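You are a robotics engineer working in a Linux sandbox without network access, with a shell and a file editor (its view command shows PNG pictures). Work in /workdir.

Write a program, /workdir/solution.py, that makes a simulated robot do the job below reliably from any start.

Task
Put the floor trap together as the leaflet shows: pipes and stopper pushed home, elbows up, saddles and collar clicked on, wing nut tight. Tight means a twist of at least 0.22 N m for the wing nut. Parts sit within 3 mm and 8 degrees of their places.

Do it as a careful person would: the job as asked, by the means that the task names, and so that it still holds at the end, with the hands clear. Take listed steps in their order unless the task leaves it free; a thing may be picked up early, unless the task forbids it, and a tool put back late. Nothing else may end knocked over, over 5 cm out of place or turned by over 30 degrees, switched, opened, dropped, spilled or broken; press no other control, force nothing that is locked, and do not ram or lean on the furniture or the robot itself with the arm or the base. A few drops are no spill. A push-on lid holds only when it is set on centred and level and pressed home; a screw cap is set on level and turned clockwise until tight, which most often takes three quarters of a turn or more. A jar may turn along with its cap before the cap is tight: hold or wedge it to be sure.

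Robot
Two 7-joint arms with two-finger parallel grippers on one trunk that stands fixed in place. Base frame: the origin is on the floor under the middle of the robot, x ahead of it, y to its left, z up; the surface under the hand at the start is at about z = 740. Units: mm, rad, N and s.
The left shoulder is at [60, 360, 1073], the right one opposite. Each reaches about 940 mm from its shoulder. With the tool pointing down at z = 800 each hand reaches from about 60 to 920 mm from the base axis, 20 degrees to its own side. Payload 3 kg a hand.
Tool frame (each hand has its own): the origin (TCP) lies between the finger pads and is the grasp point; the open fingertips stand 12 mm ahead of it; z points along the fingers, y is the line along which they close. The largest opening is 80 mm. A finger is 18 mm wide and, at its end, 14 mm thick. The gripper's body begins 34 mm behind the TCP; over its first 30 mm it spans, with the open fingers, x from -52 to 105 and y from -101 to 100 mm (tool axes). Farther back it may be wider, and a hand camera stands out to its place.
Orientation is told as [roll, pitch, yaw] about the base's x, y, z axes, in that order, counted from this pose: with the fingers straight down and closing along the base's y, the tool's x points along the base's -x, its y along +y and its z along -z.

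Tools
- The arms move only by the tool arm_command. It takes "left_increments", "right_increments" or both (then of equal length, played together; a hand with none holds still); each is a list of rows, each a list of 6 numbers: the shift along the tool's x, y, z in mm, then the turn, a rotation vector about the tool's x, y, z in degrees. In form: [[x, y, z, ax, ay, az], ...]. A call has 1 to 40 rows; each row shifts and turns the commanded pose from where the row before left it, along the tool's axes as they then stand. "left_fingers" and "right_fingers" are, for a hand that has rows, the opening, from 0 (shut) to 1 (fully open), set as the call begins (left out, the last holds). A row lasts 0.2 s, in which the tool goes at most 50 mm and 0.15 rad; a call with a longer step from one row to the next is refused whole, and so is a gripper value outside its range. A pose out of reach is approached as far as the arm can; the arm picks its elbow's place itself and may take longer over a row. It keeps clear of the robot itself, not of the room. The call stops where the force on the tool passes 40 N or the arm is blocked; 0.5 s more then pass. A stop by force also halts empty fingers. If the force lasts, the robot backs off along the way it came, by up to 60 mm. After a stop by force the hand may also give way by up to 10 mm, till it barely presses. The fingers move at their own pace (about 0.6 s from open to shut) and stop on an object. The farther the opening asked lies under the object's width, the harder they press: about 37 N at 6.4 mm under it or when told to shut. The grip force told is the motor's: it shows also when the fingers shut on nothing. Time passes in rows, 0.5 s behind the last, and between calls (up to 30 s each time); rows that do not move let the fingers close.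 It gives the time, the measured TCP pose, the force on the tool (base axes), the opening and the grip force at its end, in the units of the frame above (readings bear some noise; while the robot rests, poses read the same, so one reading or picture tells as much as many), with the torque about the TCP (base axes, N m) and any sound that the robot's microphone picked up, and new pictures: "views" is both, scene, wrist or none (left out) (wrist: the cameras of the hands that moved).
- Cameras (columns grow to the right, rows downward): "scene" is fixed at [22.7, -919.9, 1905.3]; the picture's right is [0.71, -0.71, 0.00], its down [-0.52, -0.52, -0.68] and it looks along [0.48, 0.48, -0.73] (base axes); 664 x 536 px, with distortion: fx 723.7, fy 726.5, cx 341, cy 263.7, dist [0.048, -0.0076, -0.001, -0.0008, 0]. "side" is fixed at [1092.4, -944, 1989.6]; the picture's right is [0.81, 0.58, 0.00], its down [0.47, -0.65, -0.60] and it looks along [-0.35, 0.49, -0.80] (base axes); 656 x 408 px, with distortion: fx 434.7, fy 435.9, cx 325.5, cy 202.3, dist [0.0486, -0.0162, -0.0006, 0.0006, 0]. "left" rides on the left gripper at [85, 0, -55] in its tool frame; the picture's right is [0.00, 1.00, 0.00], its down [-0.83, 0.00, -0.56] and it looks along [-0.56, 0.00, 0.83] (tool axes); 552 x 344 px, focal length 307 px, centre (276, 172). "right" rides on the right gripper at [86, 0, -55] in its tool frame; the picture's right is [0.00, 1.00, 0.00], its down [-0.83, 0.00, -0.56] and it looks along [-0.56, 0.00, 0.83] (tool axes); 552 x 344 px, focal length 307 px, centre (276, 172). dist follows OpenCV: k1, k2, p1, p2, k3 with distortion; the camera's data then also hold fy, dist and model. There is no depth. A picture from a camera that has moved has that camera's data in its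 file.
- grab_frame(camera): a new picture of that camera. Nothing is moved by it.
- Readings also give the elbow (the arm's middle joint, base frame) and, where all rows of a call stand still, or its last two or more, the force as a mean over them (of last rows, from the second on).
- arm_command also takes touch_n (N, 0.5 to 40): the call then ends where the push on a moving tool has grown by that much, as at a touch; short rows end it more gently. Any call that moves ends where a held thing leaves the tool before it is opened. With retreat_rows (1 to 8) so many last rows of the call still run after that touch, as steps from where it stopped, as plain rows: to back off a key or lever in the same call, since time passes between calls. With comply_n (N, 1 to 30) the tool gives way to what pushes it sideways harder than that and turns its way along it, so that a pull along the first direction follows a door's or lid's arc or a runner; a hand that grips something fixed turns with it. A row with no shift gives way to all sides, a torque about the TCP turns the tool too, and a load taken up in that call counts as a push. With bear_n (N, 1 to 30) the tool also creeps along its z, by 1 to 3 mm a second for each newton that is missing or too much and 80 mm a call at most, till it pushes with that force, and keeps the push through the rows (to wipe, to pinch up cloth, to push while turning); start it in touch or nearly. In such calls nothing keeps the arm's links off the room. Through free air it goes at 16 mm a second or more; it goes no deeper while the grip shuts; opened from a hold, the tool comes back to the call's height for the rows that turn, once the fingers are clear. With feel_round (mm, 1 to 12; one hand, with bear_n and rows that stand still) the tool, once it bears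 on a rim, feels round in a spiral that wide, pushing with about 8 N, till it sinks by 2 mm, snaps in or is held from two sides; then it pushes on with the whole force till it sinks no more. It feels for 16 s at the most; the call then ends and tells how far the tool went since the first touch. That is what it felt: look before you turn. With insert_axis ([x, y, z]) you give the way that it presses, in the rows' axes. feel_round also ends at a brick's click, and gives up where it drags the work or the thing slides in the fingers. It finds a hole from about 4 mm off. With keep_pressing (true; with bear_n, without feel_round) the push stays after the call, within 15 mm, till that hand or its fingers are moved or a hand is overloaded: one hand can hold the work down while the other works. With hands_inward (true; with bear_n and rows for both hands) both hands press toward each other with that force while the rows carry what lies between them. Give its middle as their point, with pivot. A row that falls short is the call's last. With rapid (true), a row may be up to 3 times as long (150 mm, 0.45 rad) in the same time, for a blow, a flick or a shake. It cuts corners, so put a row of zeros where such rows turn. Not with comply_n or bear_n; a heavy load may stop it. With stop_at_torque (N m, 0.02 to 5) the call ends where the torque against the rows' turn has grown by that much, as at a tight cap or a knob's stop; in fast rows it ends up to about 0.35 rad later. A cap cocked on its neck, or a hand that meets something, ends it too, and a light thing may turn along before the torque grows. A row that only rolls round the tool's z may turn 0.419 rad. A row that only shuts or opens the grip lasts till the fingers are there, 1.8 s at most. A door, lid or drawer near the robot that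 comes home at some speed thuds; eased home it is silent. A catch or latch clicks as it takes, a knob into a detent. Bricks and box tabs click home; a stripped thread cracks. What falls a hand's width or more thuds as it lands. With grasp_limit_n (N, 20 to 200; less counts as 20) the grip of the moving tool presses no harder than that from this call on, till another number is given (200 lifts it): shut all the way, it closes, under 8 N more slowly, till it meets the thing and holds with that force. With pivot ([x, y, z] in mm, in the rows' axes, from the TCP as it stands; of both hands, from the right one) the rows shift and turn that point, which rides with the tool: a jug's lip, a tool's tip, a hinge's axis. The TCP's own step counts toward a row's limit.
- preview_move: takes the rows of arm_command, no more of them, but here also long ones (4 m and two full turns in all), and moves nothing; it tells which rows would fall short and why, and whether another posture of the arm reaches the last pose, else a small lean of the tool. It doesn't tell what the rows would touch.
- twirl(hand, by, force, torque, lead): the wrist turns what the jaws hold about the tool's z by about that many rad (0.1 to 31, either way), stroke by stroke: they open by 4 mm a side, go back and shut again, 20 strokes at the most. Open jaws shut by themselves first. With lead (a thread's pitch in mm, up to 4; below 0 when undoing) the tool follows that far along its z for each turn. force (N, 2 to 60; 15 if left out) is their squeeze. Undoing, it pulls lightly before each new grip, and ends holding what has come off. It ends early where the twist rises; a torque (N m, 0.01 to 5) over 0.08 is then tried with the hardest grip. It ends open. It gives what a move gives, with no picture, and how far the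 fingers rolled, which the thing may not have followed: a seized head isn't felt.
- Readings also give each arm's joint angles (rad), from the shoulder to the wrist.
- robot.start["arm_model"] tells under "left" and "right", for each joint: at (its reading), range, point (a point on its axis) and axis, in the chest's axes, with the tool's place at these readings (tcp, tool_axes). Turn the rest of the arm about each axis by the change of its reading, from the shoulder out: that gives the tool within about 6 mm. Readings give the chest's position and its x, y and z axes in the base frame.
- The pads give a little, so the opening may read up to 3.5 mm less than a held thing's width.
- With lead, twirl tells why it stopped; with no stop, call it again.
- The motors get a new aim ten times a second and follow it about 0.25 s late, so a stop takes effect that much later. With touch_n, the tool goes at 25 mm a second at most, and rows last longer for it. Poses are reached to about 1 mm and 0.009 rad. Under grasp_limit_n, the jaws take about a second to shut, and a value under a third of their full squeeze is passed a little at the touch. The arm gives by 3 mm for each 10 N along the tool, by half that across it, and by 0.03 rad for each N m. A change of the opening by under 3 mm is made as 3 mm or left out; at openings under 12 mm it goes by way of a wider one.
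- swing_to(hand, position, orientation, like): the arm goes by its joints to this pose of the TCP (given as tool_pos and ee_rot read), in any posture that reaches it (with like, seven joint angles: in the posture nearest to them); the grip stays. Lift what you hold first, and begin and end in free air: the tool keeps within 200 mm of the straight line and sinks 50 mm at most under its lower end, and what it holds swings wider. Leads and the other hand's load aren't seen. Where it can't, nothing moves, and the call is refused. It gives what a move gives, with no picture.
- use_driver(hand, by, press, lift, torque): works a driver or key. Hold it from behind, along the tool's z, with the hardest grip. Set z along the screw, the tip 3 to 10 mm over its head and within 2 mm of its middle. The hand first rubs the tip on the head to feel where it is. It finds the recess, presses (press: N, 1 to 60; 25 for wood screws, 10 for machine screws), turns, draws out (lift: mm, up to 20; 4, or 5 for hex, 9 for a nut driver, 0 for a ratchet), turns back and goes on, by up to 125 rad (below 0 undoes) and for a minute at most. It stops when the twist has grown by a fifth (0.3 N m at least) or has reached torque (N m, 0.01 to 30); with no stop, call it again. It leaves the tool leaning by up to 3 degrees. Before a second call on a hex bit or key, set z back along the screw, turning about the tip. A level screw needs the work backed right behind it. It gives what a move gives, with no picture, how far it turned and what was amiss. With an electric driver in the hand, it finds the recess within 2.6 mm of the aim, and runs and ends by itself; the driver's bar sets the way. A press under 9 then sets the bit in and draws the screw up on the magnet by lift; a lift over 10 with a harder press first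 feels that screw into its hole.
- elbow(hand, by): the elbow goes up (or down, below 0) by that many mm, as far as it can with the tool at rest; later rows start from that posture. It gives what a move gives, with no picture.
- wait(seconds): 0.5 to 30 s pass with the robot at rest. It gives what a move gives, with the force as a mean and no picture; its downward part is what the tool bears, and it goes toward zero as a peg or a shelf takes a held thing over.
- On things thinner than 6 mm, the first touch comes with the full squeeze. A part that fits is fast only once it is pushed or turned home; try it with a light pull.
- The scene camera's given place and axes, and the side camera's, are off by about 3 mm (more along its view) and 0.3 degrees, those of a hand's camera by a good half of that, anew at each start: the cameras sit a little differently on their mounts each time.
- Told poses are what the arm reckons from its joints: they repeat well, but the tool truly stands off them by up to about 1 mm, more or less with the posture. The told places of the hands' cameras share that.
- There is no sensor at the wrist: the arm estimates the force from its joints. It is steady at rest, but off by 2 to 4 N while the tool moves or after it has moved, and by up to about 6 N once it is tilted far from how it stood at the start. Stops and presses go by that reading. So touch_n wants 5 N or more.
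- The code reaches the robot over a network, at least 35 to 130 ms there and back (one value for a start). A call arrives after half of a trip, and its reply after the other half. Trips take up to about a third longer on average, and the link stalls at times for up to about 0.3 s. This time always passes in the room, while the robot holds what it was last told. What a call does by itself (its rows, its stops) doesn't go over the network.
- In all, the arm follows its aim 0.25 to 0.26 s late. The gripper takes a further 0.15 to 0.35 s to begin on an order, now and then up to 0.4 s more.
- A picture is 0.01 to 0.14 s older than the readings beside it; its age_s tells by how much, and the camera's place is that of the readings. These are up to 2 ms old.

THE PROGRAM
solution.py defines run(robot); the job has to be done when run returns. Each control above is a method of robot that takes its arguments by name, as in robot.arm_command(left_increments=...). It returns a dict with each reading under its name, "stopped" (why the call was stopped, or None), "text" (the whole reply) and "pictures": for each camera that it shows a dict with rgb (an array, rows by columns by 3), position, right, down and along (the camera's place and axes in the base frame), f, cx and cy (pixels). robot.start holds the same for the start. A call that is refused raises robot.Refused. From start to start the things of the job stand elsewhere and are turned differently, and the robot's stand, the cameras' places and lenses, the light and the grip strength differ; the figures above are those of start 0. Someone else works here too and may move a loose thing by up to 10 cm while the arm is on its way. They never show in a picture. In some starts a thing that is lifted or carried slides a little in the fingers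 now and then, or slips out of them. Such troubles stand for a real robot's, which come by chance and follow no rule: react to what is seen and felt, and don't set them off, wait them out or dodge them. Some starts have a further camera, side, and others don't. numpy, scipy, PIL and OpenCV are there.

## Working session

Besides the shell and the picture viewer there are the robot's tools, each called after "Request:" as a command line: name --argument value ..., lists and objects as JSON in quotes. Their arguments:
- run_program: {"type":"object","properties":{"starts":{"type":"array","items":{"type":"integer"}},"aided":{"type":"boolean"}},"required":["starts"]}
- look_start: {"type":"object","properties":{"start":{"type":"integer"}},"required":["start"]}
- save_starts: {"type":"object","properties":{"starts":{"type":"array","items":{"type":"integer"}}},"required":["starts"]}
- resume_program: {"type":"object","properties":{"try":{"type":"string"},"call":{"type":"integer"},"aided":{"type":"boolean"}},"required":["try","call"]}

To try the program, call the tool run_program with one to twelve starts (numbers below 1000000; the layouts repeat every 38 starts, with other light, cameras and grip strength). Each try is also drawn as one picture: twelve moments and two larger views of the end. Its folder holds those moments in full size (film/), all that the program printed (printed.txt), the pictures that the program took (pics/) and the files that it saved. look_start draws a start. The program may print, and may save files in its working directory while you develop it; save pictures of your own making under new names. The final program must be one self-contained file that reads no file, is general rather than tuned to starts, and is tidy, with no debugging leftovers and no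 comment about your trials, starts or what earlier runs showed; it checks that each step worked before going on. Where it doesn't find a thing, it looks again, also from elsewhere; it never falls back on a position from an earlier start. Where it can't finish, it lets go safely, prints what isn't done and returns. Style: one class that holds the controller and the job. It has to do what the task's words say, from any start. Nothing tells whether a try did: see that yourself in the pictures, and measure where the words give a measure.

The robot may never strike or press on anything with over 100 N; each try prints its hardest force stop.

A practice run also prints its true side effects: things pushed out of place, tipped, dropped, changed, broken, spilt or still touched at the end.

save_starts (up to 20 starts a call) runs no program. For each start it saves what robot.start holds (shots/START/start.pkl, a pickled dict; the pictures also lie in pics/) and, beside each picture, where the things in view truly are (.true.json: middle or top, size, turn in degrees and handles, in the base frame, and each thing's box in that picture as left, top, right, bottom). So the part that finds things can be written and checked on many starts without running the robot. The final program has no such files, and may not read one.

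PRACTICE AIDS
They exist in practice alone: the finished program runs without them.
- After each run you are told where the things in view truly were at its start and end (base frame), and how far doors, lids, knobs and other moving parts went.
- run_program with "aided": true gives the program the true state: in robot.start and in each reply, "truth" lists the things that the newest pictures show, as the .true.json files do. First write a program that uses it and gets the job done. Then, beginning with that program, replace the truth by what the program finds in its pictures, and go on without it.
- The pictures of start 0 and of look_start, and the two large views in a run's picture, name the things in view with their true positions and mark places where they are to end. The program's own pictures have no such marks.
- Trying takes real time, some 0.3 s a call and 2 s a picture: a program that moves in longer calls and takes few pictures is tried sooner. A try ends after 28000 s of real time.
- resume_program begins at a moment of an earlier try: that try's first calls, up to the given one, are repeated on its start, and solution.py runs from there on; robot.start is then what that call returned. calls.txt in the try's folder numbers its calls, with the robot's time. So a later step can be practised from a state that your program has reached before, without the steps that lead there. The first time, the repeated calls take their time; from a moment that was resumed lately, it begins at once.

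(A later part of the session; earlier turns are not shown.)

Request:
resume_program --try "runs/033_start10" --call 809

```text
start 10: the program ran to its end; ended at 2119 s after 299 calls; force stops 0; side effects: none; picture: runs/034_start10/film.png
truly, at the start (base frame, mm): test bung middle [577.0, 231.0, 756.0], turned -179.0 degrees; test bung middle [862.0, 122.0, 756.0], turned 45.0 degrees; test bung middle [900.0, 340.0, 756.0], turned -6.0 degrees; siphon baffle middle [781.0, -305.0, 787.0], turned -90.0 degrees; sealing lid middle [677.0, -436.0, 752.0], turned -97.0 degrees; inlet branch middle [559.0, 338.0, 777.0], turned -175.0 degrees; pipe saddle middle [554.0, -294.0, 748.0], turned 141.0 degrees; inlet branch middle [639.0, 388.0, 777.0], turned 172.0 degrees; pipe saddle middle [556.0, -428.0, 748.0], turned 17.0 degrees; inlet branch middle [643.0, 225.0, 777.0], turned -179.0 degrees; pipe saddle middle [838.0, -62.0, 769.0], turned 16.0 degrees; blanking stopper middle [802.0, 247.0, 763.0], turned 154.0 degrees; outlet pipe middle [818.0, 344.0, 772.0], turned -180.0 degrees; riser collar middle [898.0, -459.0, 759.0], turned -106.0 degrees; wing nut middle [643.0, -312.0, 750.0], turned -77.0 degrees
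truly, at the end (base frame, mm): test bung middle [744.0, 119.0, 831.0], turned 90.0 degrees; test bung middle [743.0, -179.0, 831.0], turned -90.0 degrees; test bung middle [569.0, -122.0, 832.0], turned 91.0 degrees; siphon baffle middle [719.0, -30.0, 830.0], turned 90.0 degrees; sealing lid middle [695.0, -30.0, 892.0], turned 81.0 degrees; inlet branch middle [732.0, 83.0, 791.0], turned 162.0 degrees; pipe saddle middle [727.0, -128.0, 784.0], turned -72.0 degrees; inlet branch middle [598.0, -100.0, 791.0], turned -54.0 degrees; pipe saddle middle [612.0, -91.0, 784.0], turned 36.0 degrees; inlet branch middle [732.0, -144.0, 791.0], turned 18.0 degrees; pipe saddle middle [727.0, 68.0, 784.0], turned 72.0 degrees; blanking stopper middle [630.0, 17.0, 777.0], turned -126.0 degrees; outlet pipe middle [804.0, -30.0, 814.0], turned 90.0 degrees; riser collar middle [695.0, -30.0, 868.0], turned -64.0 degrees; wing nut middle [695.0, -30.0, 915.0], turned -19.0 degrees
```

```bash
cd /workdir; d=$(ls -d runs/* | tail -1); grep -v " screw " $d/log.txt | cut -c1-170 | head -40
```

```text
#809 t1542 MEND
   grab keys ['stopped', 'text', 'taken', 'pictures']
#845 t1610 PRESS branch l cost 1.2 lean 60
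   #866 arm_command l [ 536.8 -142.2  775.6] F[-18  -8   2] T0.34 w0.0  heard: snap
   push True calls 12 F [-18.1  -8.4   1.9] ahead 5.0
#1008 t1923 search nut 4 0.87[ 648 -337  750][0. 0. 1.]
#1008 t1923 seek nut [ 648. -337.  750.] tilt 0
#1008 t1923 TAKE nut r [ 648. -337.  750.] cost 1.2 w18 lean 0>0 sw [0. 0. 0.] home
   seen [-0.2  0.3 -0.8] q0.64 w 17.1
   held [-0.2 -0.2 -0.2 -0.   0.  -0.5] q 0.67/79 0.69/77
   seat [ 0.1 -0.   0.1] q0.71/154
   held [-0.1 -0.1  0.  -0.  -0.  -0.2] q 0.66/84 0.66/80
   seat [0.2 0.2 0.1] q0.69/166
   #1025 enter r [695.4 -30.  930. ] F[ 1 -2  2] T-0.04 w17.1  
   ahead 2.5 True
   push False calls 6 F [-2.4 -2.6  9.1] ahead -0.4
   tight True
The floor trap is put together.
#1108 t2119 end pics 44 cpu 20
```

```bash
cd /workdir && cat build.sh && ./build.sh && wc -l src/*.py solution.py && cat ev.sh && ls runs | tail -20
```

```text
#!/bin/bash
# build.sh [resume_run call] ; STOP=name DROP="[('bung',lean,roll,h)]"
cd /workdir; cat src/p[1-7]*.py src/dev_log.py > solution.py
if [ -n "$1" ]; then echo "RESUME=('$1',$2)" >> solution.py; else echo "RESUME=None" >> solution.py; fi
echo "POP=${POP:-0}" >> solution.py; echo "STOP='$STOP'" >> solution.py; echo "DROP=${DROP:-[]}" >> solution.py; python3 -c "import ast;ast.parse(open('solution.py').read())"
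    22 src/dev_feel.py
    23 src/dev_inspect.py
   119 src/dev_log.py
    19 src/dev_side.py
   167 src/p1_geometry.py
    56 src/p2_arm.py
   167 src/p3_models.py
   141 src/p4_vision.py
   170 src/p5_find.py
   302 src/p6_plan.py
   694 src/p7_job.py
  1820 solution.py
  3700 total
#!/bin/bash
# ev.sh run : the notable events of a run
for d in "$@"; do echo "== $d"; grep -E "Trying|While|Stopping|Not done|put together|Traceback|Error|seek|review|search|DROP|PRESS [^c]|LOST|REFUSED|passed its limit|leant|thud|crack|left the|end pics|blocked|slid|fell|tight F" runs/$d/log.txt | sed 's/F\[[^]]*\] T[-0-9.]* //; s/(the readings.*//; s/  */ /g' | cut -c1-${W:-130} | uniq -c | sed 's/^ *1 //' | head -${N:-25}; done
025_start23
025_start30
025_start34
025_start36
025_start5
025_start7
026_start34
027_start10
027_start12
027_start16
027_start17
027_start30
027_start34
028_start30
029_start10
030_start10
031_start10
032_start10
033_start10
034_start10
```

Request:
run_program --starts '[18,19,21,24,25,26]'

```text
start 18: the program ran to its end; ended at 1465 s after 784 calls; force stops 0; side effects: none; picture: runs/035_start18/film.png
truly, at the start (base frame, mm): test bung middle [508.0, 376.0, 756.0], turned -177.0 degrees; test bung middle [647.0, 135.0, 756.0], turned -161.0 degrees; test bung middle [822.0, 74.0, 756.0], turned -31.0 degrees; siphon baffle middle [731.0, -355.0, 787.0], turned -90.0 degrees; sealing lid middle [653.0, -508.0, 752.0], turned 22.0 degrees; inlet branch middle [509.0, 184.0, 777.0], turned 169.0 degrees; pipe saddle middle [658.0, -336.0, 748.0], turned 178.0 degrees; inlet branch middle [597.0, 270.0, 777.0], turned 174.0 degrees; pipe saddle middle [576.0, -376.0, 748.0], turned -2.0 degrees; inlet branch middle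 [692.0, 256.0, 777.0], turned 179.0 degrees; pipe saddle middle [810.0, -198.0, 748.0], turned 174.0 degrees; blanking stopper middle [829.0, 187.0, 763.0], turned 171.0 degrees; outlet pipe middle [768.0, 295.0, 772.0], turned -180.0 degrees; riser collar middle [901.0, -400.0, 759.0], turned -47.0 degrees; wing nut middle [468.0, -363.0, 750.0], turned -31.0 degrees
truly, at the end (base frame, mm): test bung middle [518.0, -172.0, 831.0], turned -91.0 degrees; test bung middle [694.0, 68.0, 832.0], turned 88.0 degrees; test bung middle [694.0, -228.0, 831.0], turned 89.0 degrees; siphon baffle middle [669.0, -81.0, 830.0], turned 90.0 degrees; sealing lid middle [645.0, -80.0, 892.0], turned 19.0 degrees; inlet branch middle [682.0, -194.0, 791.0], turned 18.0 degrees; pipe saddle middle [677.0, 18.0, 784.0], turned -108.0 degrees; inlet branch middle [548.0, -150.0, 791.0], turned -54.0 degrees; pipe saddle middle [562.0, -141.0, 784.0], turned -144.0 degrees; inlet branch middle [682.0, 33.0, 791.0], turned 162.0 degrees; pipe saddle middle [677.0, -178.0, 784.0], turned -72.0 degrees; blanking stopper middle [580.0, -33.0, 777.0], turned -126.0 degrees; outlet pipe middle [754.0, -80.0, 814.0], turned 90.0 degrees; riser collar middle [645.0, -80.0, 868.0], turned 9.0 degrees; wing nut middle [645.0, -80.0, 915.0], turned -16.0 degrees

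start 19: the program ran to its end; ended at 1624 s after 877 calls; force stops 0; side effects: none; picture: runs/035_start19/film.png
truly, at the start (base frame, mm): test bung middle [590.0, 238.0, 756.0], turned 45.0 degrees; test bung middle [837.0, 82.0, 756.0], turned -5.0 degrees; test bung middle [687.0, 264.0, 756.0], turned 14.0 degrees; siphon baffle middle [731.0, -305.0, 787.0], turned -90.0 degrees; sealing lid middle [633.0, -528.0, 752.0], turned -163.0 degrees; inlet branch middle [496.0, 245.0, 777.0], turned -168.0 degrees; pipe saddle middle [585.0, -275.0, 748.0], turned 32.0 degrees; inlet branch middle [592.0, 381.0, 777.0], turned -172.0 degrees; pipe saddle middle [533.0, -389.0, 748.0], turned -20.0 degrees; inlet branch middle [672.0, 376.0, 777.0], turned -173.0 degrees; pipe saddle middle [802.0, -163.0, 748.0], turned -3.0 degrees; blanking stopper middle [828.0, 229.0, 763.0], turned -156.0 degrees; outlet pipe middle [768.0, 345.0, 772.0], turned -180.0 degrees; riser collar middle [906.0, -454.0, 759.0], turned 44.0 degrees; wing nut middle [475.0, -478.0, 750.0], turned -58.0 degrees
truly, at the end (base frame, mm): test bung middle [519.0, -122.0, 831.0], turned 91.0 degrees; test bung middle [693.0, -179.0, 831.0], turned -90.0 degrees; test bung middle [694.0, 118.0, 831.0], turned -90.0 degrees; sealing lid middle [645.0, -30.0, 892.0], turned -104.0 degrees; inlet branch middle [682.0, -144.0, 791.0], turned 18.0 degrees; pipe saddle middle [677.0, 68.0, 784.0], turned 72.0 degrees; inlet branch middle [548.0, -100.0, 791.0], turned -54.0 degrees; pipe saddle middle [562.0, -91.0, 784.0], turned -144.0 degrees; inlet branch middle [682.0, 83.0, 791.0], turned 162.0 degrees; pipe saddle middle [677.0, -128.0, 784.0], turned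 -72.0 degrees; blanking stopper middle [580.0, 17.0, 777.0], turned -126.0 degrees; outlet pipe middle [754.0, -30.0, 814.0], turned 90.0 degrees; riser collar middle [645.0, -30.0, 868.0], turned 86.0 degrees; wing nut middle [645.0, -30.0, 915.0], turned -16.0 degrees

start 21: the program ran to its end; ended at 1565 s after 747 calls; force stops 0; side effects: none; picture: runs/035_start21/film.png
truly, at the start (base frame, mm): test bung middle [557.0, 278.0, 756.0], turned -70.0 degrees; test bung middle [660.0, 279.0, 756.0], turned -178.0 degrees; test bung middle [855.0, 134.0, 756.0], turned 79.0 degrees; siphon baffle middle [781.0, -255.0, 787.0], turned -90.0 degrees; sealing lid middle [645.0, -504.0, 752.0], turned -2.0 degrees; inlet branch middle [554.0, 427.0, 777.0], turned 169.0 degrees; pipe saddle middle [878.0, -336.0, 748.0], turned -103.0 degrees; inlet branch middle [642.0, 429.0, 777.0], turned -173.0 degrees; pipe saddle middle [861.0, -220.0, 748.0], turned 92.0 degrees; inlet branch middle [729.0, 393.0, 777.0], turned -178.0 degrees; pipe saddle middle [672.0, -277.0, 748.0], turned 82.0 degrees; blanking stopper middle [770.0, 278.0, 763.0], turned 151.0 degrees; outlet pipe middle [818.0, 394.0, 772.0], turned -180.0 degrees; riser collar middle [866.0, -483.0, 759.0], turned 95.0 degrees; wing nut middle [549.0, -202.0, 750.0], turned 6.0 degrees
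truly, at the end (base frame, mm): test bung middle [557.0, 278.0, 756.0], turned -70.0 degrees; test bung middle [660.0, 279.0, 756.0], turned -178.0 degrees; test bung middle [855.0, 134.0, 756.0], turned 79.0 degrees; siphon baffle middle [719.0, 19.0, 830.0], turned 90.0 degrees; sealing lid middle [645.0, -504.0, 752.0], turned -2.0 degrees; inlet branch middle [554.0, 427.0, 777.0], turned 169.0 degrees; pipe saddle middle [878.0, -336.0, 748.0], turned -103.0 degrees; inlet branch middle [642.0, 429.0, 777.0], turned -173.0 degrees; pipe saddle middle [861.0, -220.0, 748.0], turned 92.0 degrees; inlet branch middle [729.0, 393.0, 777.0], turned -178.0 degrees; pipe saddle middle [672.0, -277.0, 748.0], turned 82.0 degrees; blanking stopper middle [770.0, 278.0, 763.0], turned 151.0 degrees; outlet pipe middle [599.0, 138.0, 779.0], turned 71.0 degrees; riser collar middle [866.0, -483.0, 759.0], turned 95.0 degrees; wing nut middle [549.0, -202.0, 750.0], turned 6.0 degrees

start 24: the program ran to its end; ended at 1506 s after 816 calls; force stops 1, the hardest at 44 N; side effects: none; picture: runs/035_start24/film.png
truly, at the start (base frame, mm): test bung middle [526.0, 146.0, 756.0], turned -9.0 degrees; test bung middle [825.0, 99.0, 756.0], turned -114.0 degrees; test bung middle [823.0, -116.0, 756.0], turned 43.0 degrees; siphon baffle middle [731.0, -355.0, 787.0], turned -90.0 degrees; sealing lid middle [660.0, -545.0, 752.0], turned -15.0 degrees; inlet branch middle [521.0, 265.0, 777.0], turned -171.0 degrees; pipe saddle middle [641.0, -405.0, 748.0], turned 65.0 degrees; inlet branch middle [610.0, 305.0, 777.0], turned 180.0 degrees; pipe saddle middle [479.0, -605.0, 748.0], turned -176.0 degrees; inlet branch middle [683.0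, 294.0, 777.0], turned -173.0 degrees; pipe saddle middle [850.0, -270.0, 748.0], turned -175.0 degrees; blanking stopper middle [802.0, 191.0, 763.0], turned -156.0 degrees; outlet pipe middle [768.0, 295.0, 772.0], turned -180.0 degrees; riser collar middle [862.0, -476.0, 759.0], turned 54.0 degrees; wing nut middle [491.0, -379.0, 750.0], turned 97.0 degrees
truly, at the end (base frame, mm): test bung middle [519.0, -172.0, 831.0], turned 91.0 degrees; test bung middle [694.0, 69.0, 832.0], turned 92.0 degrees; test bung middle [693.0, -229.0, 832.0], turned -89.0 degrees; siphon baffle middle [669.0, -80.0, 830.0], turned 90.0 degrees; sealing lid middle [645.0, -80.0, 892.0], turned 42.0 degrees; inlet branch middle [548.0, -150.0, 791.0], turned -54.0 degrees; pipe saddle middle [677.0, 18.0, 784.0], turned 72.0 degrees; inlet branch middle [682.0, 33.0, 791.0], turned 162.0 degrees; pipe saddle middle [562.0, -141.0, 784.0], turned -144.0 degrees; inlet branch middle [682.0, -194.0, 791.0], turned 18.0 degrees; pipe saddle middle [677.0, -178.0, 784.0], turned -72.0 degrees; blanking stopper middle [580.0, -33.0, 777.0], turned -126.0 degrees; outlet pipe middle [754.0, -80.0, 814.0], turned 90.0 degrees; riser collar middle [645.0, -80.0, 868.0], turned 70.0 degrees; wing nut middle [645.0, -80.0, 915.0], turned 142.0 degrees

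start 25: the program ran to its end; ended at 1890 s after 1000 calls; force stops 0; side effects: none; picture: runs/035_start25/film.png
truly, at the start (base frame, mm): test bung middle [692.0, 539.0, 756.0], turned 95.0 degrees; test bung middle [552.0, 260.0, 756.0], turned -84.0 degrees; test bung middle [817.0, 113.0, 756.0], turned 171.0 degrees; siphon baffle middle [732.0, -255.0, 787.0], turned -90.0 degrees; sealing lid middle [615.0, -449.0, 752.0], turned 85.0 degrees; inlet branch middle [492.0, 421.0, 777.0], turned -173.0 degrees; pipe saddle middle [542.0, -183.0, 769.0], turned 90.0 degrees; inlet branch middle [598.0, 381.0, 777.0], turned 175.0 degrees; pipe saddle middle [820.0, -75.0, 748.0], turned 26.0 degrees; inlet branch middle [684.0, 405.0, 777.0], turned -171.0 degrees; pipe saddle middle [587.0, -305.0, 748.0], turned -79.0 degrees; blanking stopper middle [811.0, 275.0, 763.0], turned 170.0 degrees; outlet pipe middle [768.0, 395.0, 772.0], turned -180.0 degrees; riser collar middle [922.0, -385.0, 759.0], turned 173.0 degrees; wing nut middle [512.0, -334.0, 750.0], turned -90.0 degrees
truly, at the end (base frame, mm): test bung middle [519.0, -72.0, 831.0], turned 88.0 degrees; test bung middle [693.0, 169.0, 831.0], turned 90.0 degrees; test bung middle [692.0, -129.0, 831.0], turned -89.0 degrees; sealing lid middle [646.0, 20.0, 892.0], turned 55.0 degrees; inlet branch middle [548.0, -50.0, 791.0], turned -54.0 degrees; pipe saddle middle [677.0, 118.0, 784.0], turned -108.0 degrees; inlet branch middle [682.0, -94.0, 791.0], turned 18.0 degrees; pipe saddle middle [677.0, -78.0, 784.0], turned -72.0 degrees; inlet branch middle [682.0, 134.0, 791.0], turned 162.0 degrees; pipe saddle middle [562.0, -41.0, 784.0], turned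 -144.0 degrees; blanking stopper middle [580.0, 67.0, 777.0], turned -126.0 degrees; outlet pipe middle [754.0, 20.0, 814.0], turned 90.0 degrees; riser collar middle [645.0, 20.0, 868.0], turned 154.0 degrees; wing nut middle [645.0, 20.0, 915.0], turned -110.0 degrees

start 26: the program ran to its end; ended at 1615 s after 896 calls; force stops 0; side effects: none; picture: runs/035_start26/film.png
truly, at the start (base frame, mm): test bung middle [693.0, 242.0, 756.0], turned -105.0 degrees; test bung middle [781.0, 203.0, 756.0], turned 120.0 degrees; test bung middle [528.0, 267.0, 756.0], turned 160.0 degrees; siphon baffle middle [731.0, -255.0, 787.0], turned -90.0 degrees; sealing lid middle [599.0, -265.0, 752.0], turned 169.0 degrees; inlet branch middle [492.0, 383.0, 777.0], turned 174.0 degrees; pipe saddle middle [461.0, -337.0, 748.0], turned 27.0 degrees; inlet branch middle [611.0, 343.0, 777.0], turned 179.0 degrees; pipe saddle middle [583.0, -436.0, 748.0], turned 88.0 degrees; inlet branch middle [683.0, 361.0, 777.0], turned -179.0 degrees; pipe saddle middle [783.0, -175.0, 748.0], turned 151.0 degrees; blanking stopper middle [781.0, 288.0, 763.0], turned -168.0 degrees; outlet pipe middle [768.0, 395.0, 772.0], turned -180.0 degrees; riser collar middle [774.0, -421.0, 759.0], turned 164.0 degrees; wing nut middle [492.0, -223.0, 750.0], turned 173.0 degrees
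truly, at the end (base frame, mm): test bung middle [519.0, -72.0, 832.0], turned -91.0 degrees; test bung middle [694.0, -129.0, 832.0], turned 90.0 degrees; test bung middle [693.0, 168.0, 831.0], turned -89.0 degrees; siphon baffle middle [669.0, 20.0, 830.0], turned 90.0 degrees; sealing lid middle [646.0, 20.0, 892.0], turned -134.0 degrees; inlet branch middle [548.0, -50.0, 791.0], turned -54.0 degrees; pipe saddle middle [677.0, 118.0, 784.0], turned -108.0 degrees; inlet branch middle [682.0, -94.0, 791.0], turned 18.0 degrees; pipe saddle middle [562.0, -41.0, 784.0], turned -144.0 degrees; inlet branch middle [682.0, 133.0, 791.0], turned 162.0 degrees; pipe saddle middle [677.0, -78.0, 784.0], turned -72.0 degrees; blanking stopper middle [580.0, 67.0, 777.0], turned -126.0 degrees; outlet pipe middle [754.0, 20.0, 814.0], turned 90.0 degrees; riser collar middle [645.0, 20.0, 868.0], turned 3.0 degrees; wing nut middle [645.0, 20.0, 915.0], turned 169.0 degrees
```

```bash
cd /workdir && N=40 ./ev.sh 035_start18 035_start19 035_start21 035_start24 035_start25 035_start26
```

```text
== 035_start18
The floor trap is put together.
#784 t1464 end pics 109 cpu 103
== 035_start19
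#219 t426 PRESS branch r cost 1.6 lean 45
Trying again: the bung is not where it was.
#513 t951 search bung 4 0.85[791 128 757][0. 0. 1.]
#513 t951 seek bung [791. 128. 757.] tilt 1
 #731 arm_command r [ 645.3 -249.7 923.7] w0.0 row 11 (right): the held thing left the tool heard: thud
Trying again: the nut slipped out of the fingers.
#774 t1406 review lost: ['nut']
#792 t1438 search nut 4 0.99[ 634 -286 750][-0. -0. 1.]
#792 t1438 seek nut [ 634. -286. 750.] tilt 1
The floor trap is put together.
#877 t1624 end pics 133 cpu 132
== 035_start21
      2 #98 t205 search nut 24 0.53[ 551 -201 750][0. 0. 1.]
 #107 arm_command r [ 782. -253.3 854.8] w0.0 row 2 (right): the held thing left the tool 
Trying again: the baffle slipped out of the fingers.
#150 t337 review lost: ['baffle']
#169 t372 search baffle 4 0.69[ 783 -243 787][0.1 0. 1. ]
#169 t372 seek baffle [ 783. -243. 787.] tilt 2
 #180 arm_command r [ 784.5 -219.1 886.1] w0.0 row 4 (right): the held thing left the tool 
Trying again: the baffle slipped out of the fingers.
#222 t491 review lost: ['baffle']
#241 t527 search baffle 4 0.85[ 783 -149 793][-0. 1. 0.]
#241 t527 seek baffle [ 783. -149. 793.] tilt 89
#276 t612 search baffle 4 1.07[599 140 755][1. 0. 0.]
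#276 t612 seek baffle [599. 140. 755.] tilt 1
Trying again: the left hand did not get through.
#402 t875 review lost: []
 #463 arm_command l [605.8 138.5 815.3] w0.0 row 1 (left): the held thing left the tool 
Trying again: the outlet slipped out of the fingers.
#509 t1082 review lost: ['outlet']
#522 t1107 search outlet 4 0.94[599 144 779][ 0. -1. -0.]
#522 t1107 seek outlet [599. 144. 779.] tilt 0
 #668 arm_command l [602.3 138.4 847.2] w38.5 row 4 (left): the held thing left the tool 
Trying again: the outlet slipped out of the fingers.
#714 t1486 review lost: ['outlet']
#727 t1511 search outlet 4 0.98[566 126 780][0. 1. 0.]
#727 t1511 seek outlet [566. 126. 780.] tilt 0
Stopping: the outlet could not be fitted.
Not done: outlet, stopper, branch, branch, branch, saddle, saddle, saddle, bung, bung, bung, collar, lid, nut
#747 t1565 end pics 166 cpu 180
== 035_start24
Trying again: the bung is not where it was.
#120 t279 search bung 4 1.00[ 824 -176 756][-0. -0. 1.]
#120 t279 seek bung [ 824. -176. 756.] tilt 1
 #580 arm_command l [695.8 69. 848.9] w31.0 row 1 (left): F passed its limit at 44 N 
The floor trap is put together.
#816 t1506 end pics 114 cpu 120
== 035_start25
#98 t198 search branch 24 0.88[598 381 776][0.1 0. 1. ] 0.79[683 404 776][0.1 0. 1. ] 0.26[765 393 776][0.1 0. 1. ]
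#98 t198 search branch 24 0.26[765 393 776][0.1 0. 1. ]
 #128 arm_command r [ 732.9 -255.5 854.3] w9.0 row 2 (right): the held thing left the tool 
Trying again: the baffle slipped out of the fingers.
#170 t376 review lost: ['baffle']
#189 t412 search baffle 4 0.85[ 730 -260 786][ 0. -0. 1.]
#189 t412 seek baffle [ 730. -260. 786.] tilt 2
#326 t650 PRESS branch r cost 1.6 lean 45
 #557 arm_command r [ 599.7 -232.5 875.1] w0.0 row 12 (right): the held thing left the tool 
Trying again: the saddle slipped out of the fingers.
#600 t1107 review lost: ['saddle']
#617 t1138 search saddle 4 0.85[ 601 -361 775][ 0. -0.2 1. ]
#617 t1138 seek saddle [ 601. -361. 775.] tilt 9
Trying again: the bung is not where it was.
#702 t1308 search bung 4 0.80[641 247 756][-0. -0. 1.]
#702 t1308 seek bung [641. 247. 756.] tilt 0
 #747 arm_command l [712. 409.1 832.2] w0.0 row 8 (left): the held thing left the tool 
Trying again: the bung slipped out of the fingers.
#792 t1482 review lost: ['bung']
#807 t1507 search bung 4 0.93[704 450 756][-0. -0. 1.]
#807 t1507 seek bung [704. 450. 756.] tilt 1
The floor trap is put together.
#1000 t1890 end pics 166 cpu 175
== 035_start26
#98 t199 search saddle 24 0.90[ 583 -437 748][-1. 0. -0.] 0.78[ 783 -176 748][-1. 0. -0.] 0.40[ 431 -353 748][-1. 0. -0.]
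      2 #98 t199 search saddle 24 0.40[ 431 -353 748][-1. 0. -0.]
 lea[946 6 873] lid[ 599 -266 752] bra[682 360 776] bra[611 343 776] bra[491 383 776] out[767 394 771] sto[781 288 763] col[ 775 -
#140 t306 search saddle 11 0.32[ 447 -335 748][-1. 0. -0.]
#155 t341 search saddle 3 0.88[ 460 -338 748][-1. 0. -0.]
#155 t341 seek saddle [ 460. -338. 748.] tilt 1
The floor trap is put together.
#896 t1615 end pics 126 cpu 138
```

View /workdir/runs/035_start21/film.png

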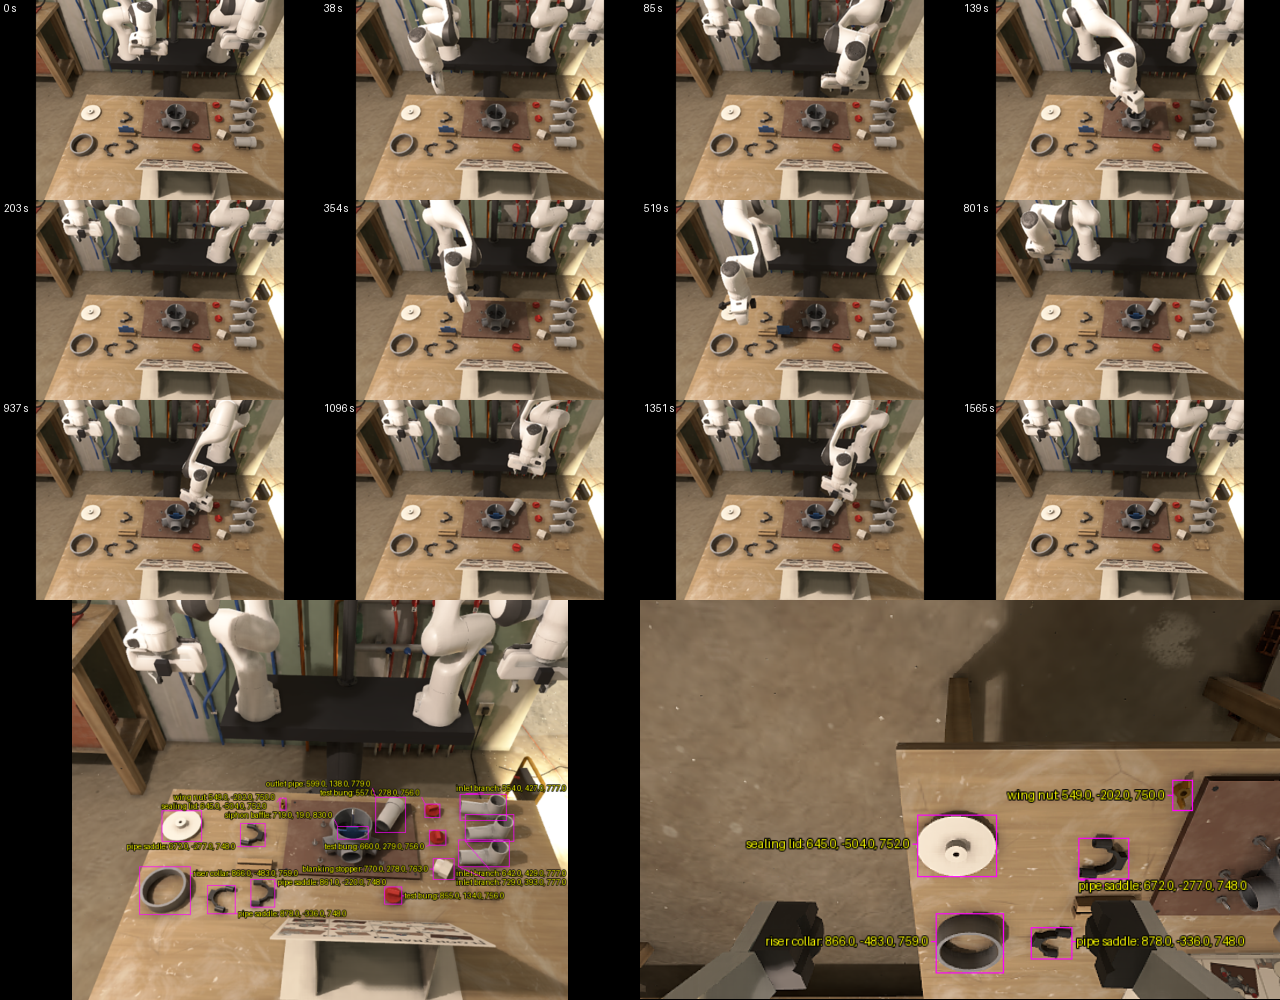

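```bash
cd /workdir && sed -n '/^ *#98 /,$p' runs/035_start21/log.txt | sed 's/(the readings.*//; s/  */ /g' | cut -c1-170 | awk 'NR<=400' | grep -v "swing_to\|preview" | head -230
```

```text
#98 t205 search nut 24 0.53[ 551 -201 750][0. 0. 1.]
#98 t205 search nut 24 0.53[ 551 -201 750][0. 0. 1.]
#98 t205 trap [695. 21. 752.] 0.03 cpu 65
 right mount [1.16, -1.87, -1.89, 0.02, 0.18, 0.1] bias [-0. -0. 0.]
 left mount [0.27, -1.88, 1.48, 0.1, -0.21, 0.01] bias [-0.3 1.2 0.3]
 lea[996 69 873] lid[ 646 -503 752] bra[554 428 776] bra[729 394 776] bra[642 430 776] out[818 396 771] sto[770 280 763] col[ 866 -482 759] baf[ 781 -254 787] bun[660 281
#98 t205 TAKE baffle r [ 781. -254. 787.] cost 0.6 w32 lean 2>0 sw [0. 0. 0.] home
 seen [ 5.3 0.4 -0.1] q0.41 w 31.3
 #107 arm_command r [ 782. -253.3 854.8] F[ 2 0 -1] T-0.03 w0.0 row 2 (right): the held thing left the tool 
Trying again: the baffle slipped out of the fingers.
#150 t337 review lost: ['baffle']
#169 t372 search baffle 4 0.69[ 783 -243 787][0.1 0. 1. ]
#169 t372 seek baffle [ 783. -243. 787.] tilt 2
#169 t372 TAKE baffle r [ 783. -243. 787.] cost 0.5 w32 lean 4>0 sw [0. 0. 0.] home
 seen [-0.6 0.2 -0.2] q0.41 w 31.3
 #180 arm_command r [ 784.5 -219.1 886.1] F[1 1 0] T0.00 w0.0 row 4 (right): the held thing left the tool 
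Trying again: the baffle slipped out of the fingers.
#222 t491 review lost: ['baffle']
#241 t527 search baffle 4 0.85[ 783 -149 793][-0. 1. 0.]
#241 t527 seek baffle [ 783. -149. 793.] tilt 89
#241 t527 TAKE baffle r [ 783. -149. 793.] cost 11.2 w70 lean 10>67 sw [0. 0. 0.] [590. 98. 764.]
 seen [-0.6 0. -0. ] q0.52 w 68.6
 held [-1.1 -0.6 1.1 0.6 0. 0.8] q 0.76/162 0.80/162
#276 t612 search baffle 4 1.07[599 140 755][1. 0. 0.]
#276 t612 seek baffle [599. 140. 755.] tilt 1
#276 t612 TAKE baffle l [599. 140. 755.] cost 19.7 w70 lean 1>0 sw [0. 0. 0.] [589. -99. 754.]
 seen [-0. 1. -0.1] q0.53 w 67.8
 held [ 0. -0.5 0.3 -0.3 -1.8 0.6] q 0.59/270 0.71/312
#294 t658 TAKE baffle l [546. -99. 754.] cost 13.3 w32 lean 40>50 sw [0. 0. 0.] home
 seen [ 1.2 -0.3 -0.1] q0.72 w 31.0
 held [-0.1 0. 0.2 0.2 0. 0.8] q 0.65/182 0.67/182
 seat [0. 0. 0.] q0.67/6
 held [ 0. 0. 0. -0. 0. -0.2] q 0.64/187 0.65/185
 seat [ 0.5 -0.4 -0.1] q0.63/103
 #312 enter l [708.3 19.3 891.2] F[-2 -2 2] T0.21 w31.0 
 ahead -0.0 True
 push False calls 0 F [-1.7 -1.8 1.6] ahead -0.0
 short -0.4
 verify [ 0.3 -0.9 -0.4 0.1 -0.4 0.1] q0.73/60
#316 t701 TAKE outlet l [818. 396. 771.] cost 7.9 w50 lean 2>3 sw [0. 0. 0.] [600. 140. 779.]
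 seen [-0.5 -0. -0. ] q0.69 w 48.6
 held [-0. -0.1 -0.1 -0. 0. -0.1] q 0.73/362 0.73/363
 #331 arm_command l [617.1 129.5 781.7] F[ 2 -1 1] T0.21 w48.6 row 11 (left): F changed by as much as was asked; the commanded pose now lies on the row's line, as far alo
#334 t736 TAKE outlet l [600. 140. 779.] cost 3.6 w50 lean 13>31 sw [0. 0. 0.] home
 seen [-3.4 -4.7 0.7] q0.57 w 48.6
 held [-1.1 -0.1 1.6 0. 3.5 -0.4] q 0.38/248 0.68/246
 seat [0. 0. 0.] q0.62/38
Trying again: the left hand did not get through.
 held [-0.2 0. 0.6 0. 4.2 0.1] q 0.39/248 0.71/246
 #354 arm_command l [586.6 140.2 785. ] F[ 0 -1 1] T0.15 w48.2 row 11 (left): F changed by as much as was asked; the commanded pose now lies on the row's line, as far alo
#402 t875 review lost: []
#402 t875 TAKE outlet l [597. 135. 779.] cost 7.3 w50 lean 3>3 sw [0. 0. 0.] [600. 140. 779.]
 seen [-1.1 -1.2 -0. ] q0.72 w 48.5
 held [-0.5 -0.1 1.1 -0. 0. -0.3] q 0.65/312 0.72/309
#419 t910 TAKE outlet l [600. 140. 779.] cost 7.3 w50 lean 3>3 sw [0. 0. 0.] [600. 140. 779.]
 seen [1.7 1.8 0.1] q0.72 w 48.5
 held [ 0.1 -0.1 0.5 -0. -0. 0.1] q 0.69/308 0.70/314
#436 t941 TAKE outlet l [600. 140. 779.] cost 7.3 w50 lean 3>3 sw [0. 0. 0.] [600. 140. 779.]
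 seen [ 0.3 -3.5 0.2] q0.70 w 48.6
 held [ 0.1 -0.2 0.9 -0. -0. -0.2] q 0.69/316 0.69/319
#453 t973 TAKE outlet l [600. 140. 779.] cost 7.3 w50 lean 3>3 sw [0. 0. 0.] [600. 140. 779.]
 seen [1.6 1. 0.6] q0.72 w 48.4
 #463 arm_command l [605.8 138.5 815.3] F[-2 1 14] T-0.03 w0.0 row 1 (left): the held thing left the tool 
Trying again: the outlet slipped out of the fingers.
#509 t1082 review lost: ['outlet']
#522 t1107 search outlet 4 0.94[599 144 779][ 0. -1. -0.]
#522 t1107 seek outlet [599. 144. 779.] tilt 0
#522 t1107 TAKE outlet l [599. 144. 779.] cost 7.3 w50 lean 2>3 sw [0. 0. 0.] [600. 140. 779.]
 seen [-0.4 0.3 0. ] q0.70 w 48.7
 held [ 0.8 -0.1 0.4 0. 0. -0. ] q 0.66/315 0.70/314
#539 t1154 TAKE outlet l [600. 140. 779.] cost 7.3 w50 lean 3>3 sw [0. 0. 0.] [600. 140. 779.]
 seen [-0. -2.5 0.5] q0.72 w 48.6
 held [ 0.5 -0.1 0.9 0. 0. 0.1] q 0.68/314 0.70/321
 #553 arm_command l [603.7 136.6 782.8] F[-1 0 2] T0.15 w48.6 row 11 (left): F changed by as much as was asked; the commanded pose now lies on the row's line, as far alon
#556 t1185 TAKE outlet l [600. 140. 779.] cost 7.3 w50 lean 3>3 sw [0. 0. 0.] [600. 140. 779.]
 seen [ 2.6 1.4 -0.3] q0.73 w 48.7
 held [-0.1 -0.1 1.6 -0. 0. -0.1] q 0.65/318 0.69/325
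 #570 arm_command l [602.3 137.6 783.4] F[0 1 0] T0.20 w48.7 row 11 (left): F changed by as much as was asked; the commanded pose now lies on the row's line, as far along
#573 t1218 TAKE outlet l [600. 140. 779.] cost 7.3 w50 lean 3>3 sw [0. 0. 0.] [600. 140. 779.]
 seen [ 0.9 0.8 -0.3] q0.69 w 48.6
 held [-0.1 -0.1 0.1 0. -0. -0.1] q 0.70/308 0.70/308
 #587 arm_command l [602.5 137.9 782.3] F[0 0 2] T0.18 w48.6 row 12 (left): F changed by as much as was asked; the commanded pose now lies on the row's line, as far along
#590 t1249 TAKE outlet l [600. 140. 779.] cost 7.3 w50 lean 3>3 sw [0. 0. 0.] [600. 140. 779.]
 seen [-1.9 -3.6 0.5] q0.71 w 48.6
 held [-0.4 -0.1 1.3 -0. 0. -0.1] q 0.62/321 0.71/318
 #604 arm_command l [602.5 137.9 783.5] F[0 0 2] T0.16 w48.6 row 11 (left): F changed by as much as was asked; the commanded pose now lies on the row's line, as far along
#607 t1281 TAKE outlet l [600. 140. 779.] cost 7.3 w50 lean 3>3 sw [0. 0. 0.] [600. 140. 779.]
 seen [ 4. 5.3 -0.5] q0.73 w 48.5
 held [ 0.3 -0.1 -0.2 0. -0. -0.2] q 0.63/308 0.70/305
 #621 arm_command l [603.1 138.1 782.6] F[-1 -1 1] T0.15 w48.5 row 12 (left): F changed by as much as was asked; the commanded pose now lies on the row's line, as far alo
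#624 t1314 TAKE outlet l [600. 140. 779.] cost 7.3 w50 lean 3>3 sw [0. 0. 0.] [600. 140. 779.]
 seen [ 0.5 0.6 -0.4] q0.72 w 48.5
 held [ 0.3 -0.1 0.8 0. 0. -0.4] q 0.69/316 0.69/317
 #638 arm_command l [602.3 137.6 783.5] F[-1 -2 1] T0.13 w48.5 row 11 (left): F changed by as much as was asked; the commanded pose now lies on the row's line, as far alo
#641 t1345 TAKE outlet l [600. 140. 779.] cost 7.3 w50 lean 3>3 sw [0. 0. 0.] [600. 140. 779.]
 seen [-0.3 -0.1 -0.2] q0.73 w 48.5
 held [ 0.4 -0. 0.1 -0. -0. 0.3] q 0.69/313 0.70/308
 #655 arm_command l [603. 137. 782.7] F[-3 -2 2] T0.16 w48.5 row 11 (left): F changed by as much as was asked; the commanded pose now lies on the row's line, as far along
#658 t1376 TAKE outlet l [600. 140. 779.] cost 7.3 w50 lean 3>3 sw [0. 0. 0.] [600. 140. 779.]
 seen [-0. -0.1 -0.5] q0.73 w 48.5
 #668 arm_command l [602.3 138.4 847.2] F[-1 -2 1] T0.09 w38.5 row 4 (left): the held thing left the tool 
Trying again: the outlet slipped out of the fingers.
#714 t1486 review lost: ['outlet']
#727 t1511 search outlet 4 0.98[566 126 780][0. 1. 0.]
#727 t1511 seek outlet [566. 126. 780.] tilt 0
#727 t1511 TAKE outlet l [566. 126. 780.] cost 7.3 w50 lean 3>3 sw [0. 0. 0.] [600. 140. 779.]
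 seen [-0.8 -0.1 -0.1] q0.60 w 48.5
 held [ 0.4 -0.1 1.5 -0. -0. 0.4] q 0.69/324 0.69/324
 #741 arm_command l [603.5 137. 783.7] F[ 0 -2 2] T0.04 w48.5 row 12 (left): F changed by as much as was asked; the commanded pose now lies on the row's line, as far alon
Stopping: the outlet could not be fitted.
Not done: outlet, stopper, branch, branch, branch, saddle, saddle, saddle, bung, bung, bung, collar, lid, nut
#747 t1565 end pics 166 cpu 180
```

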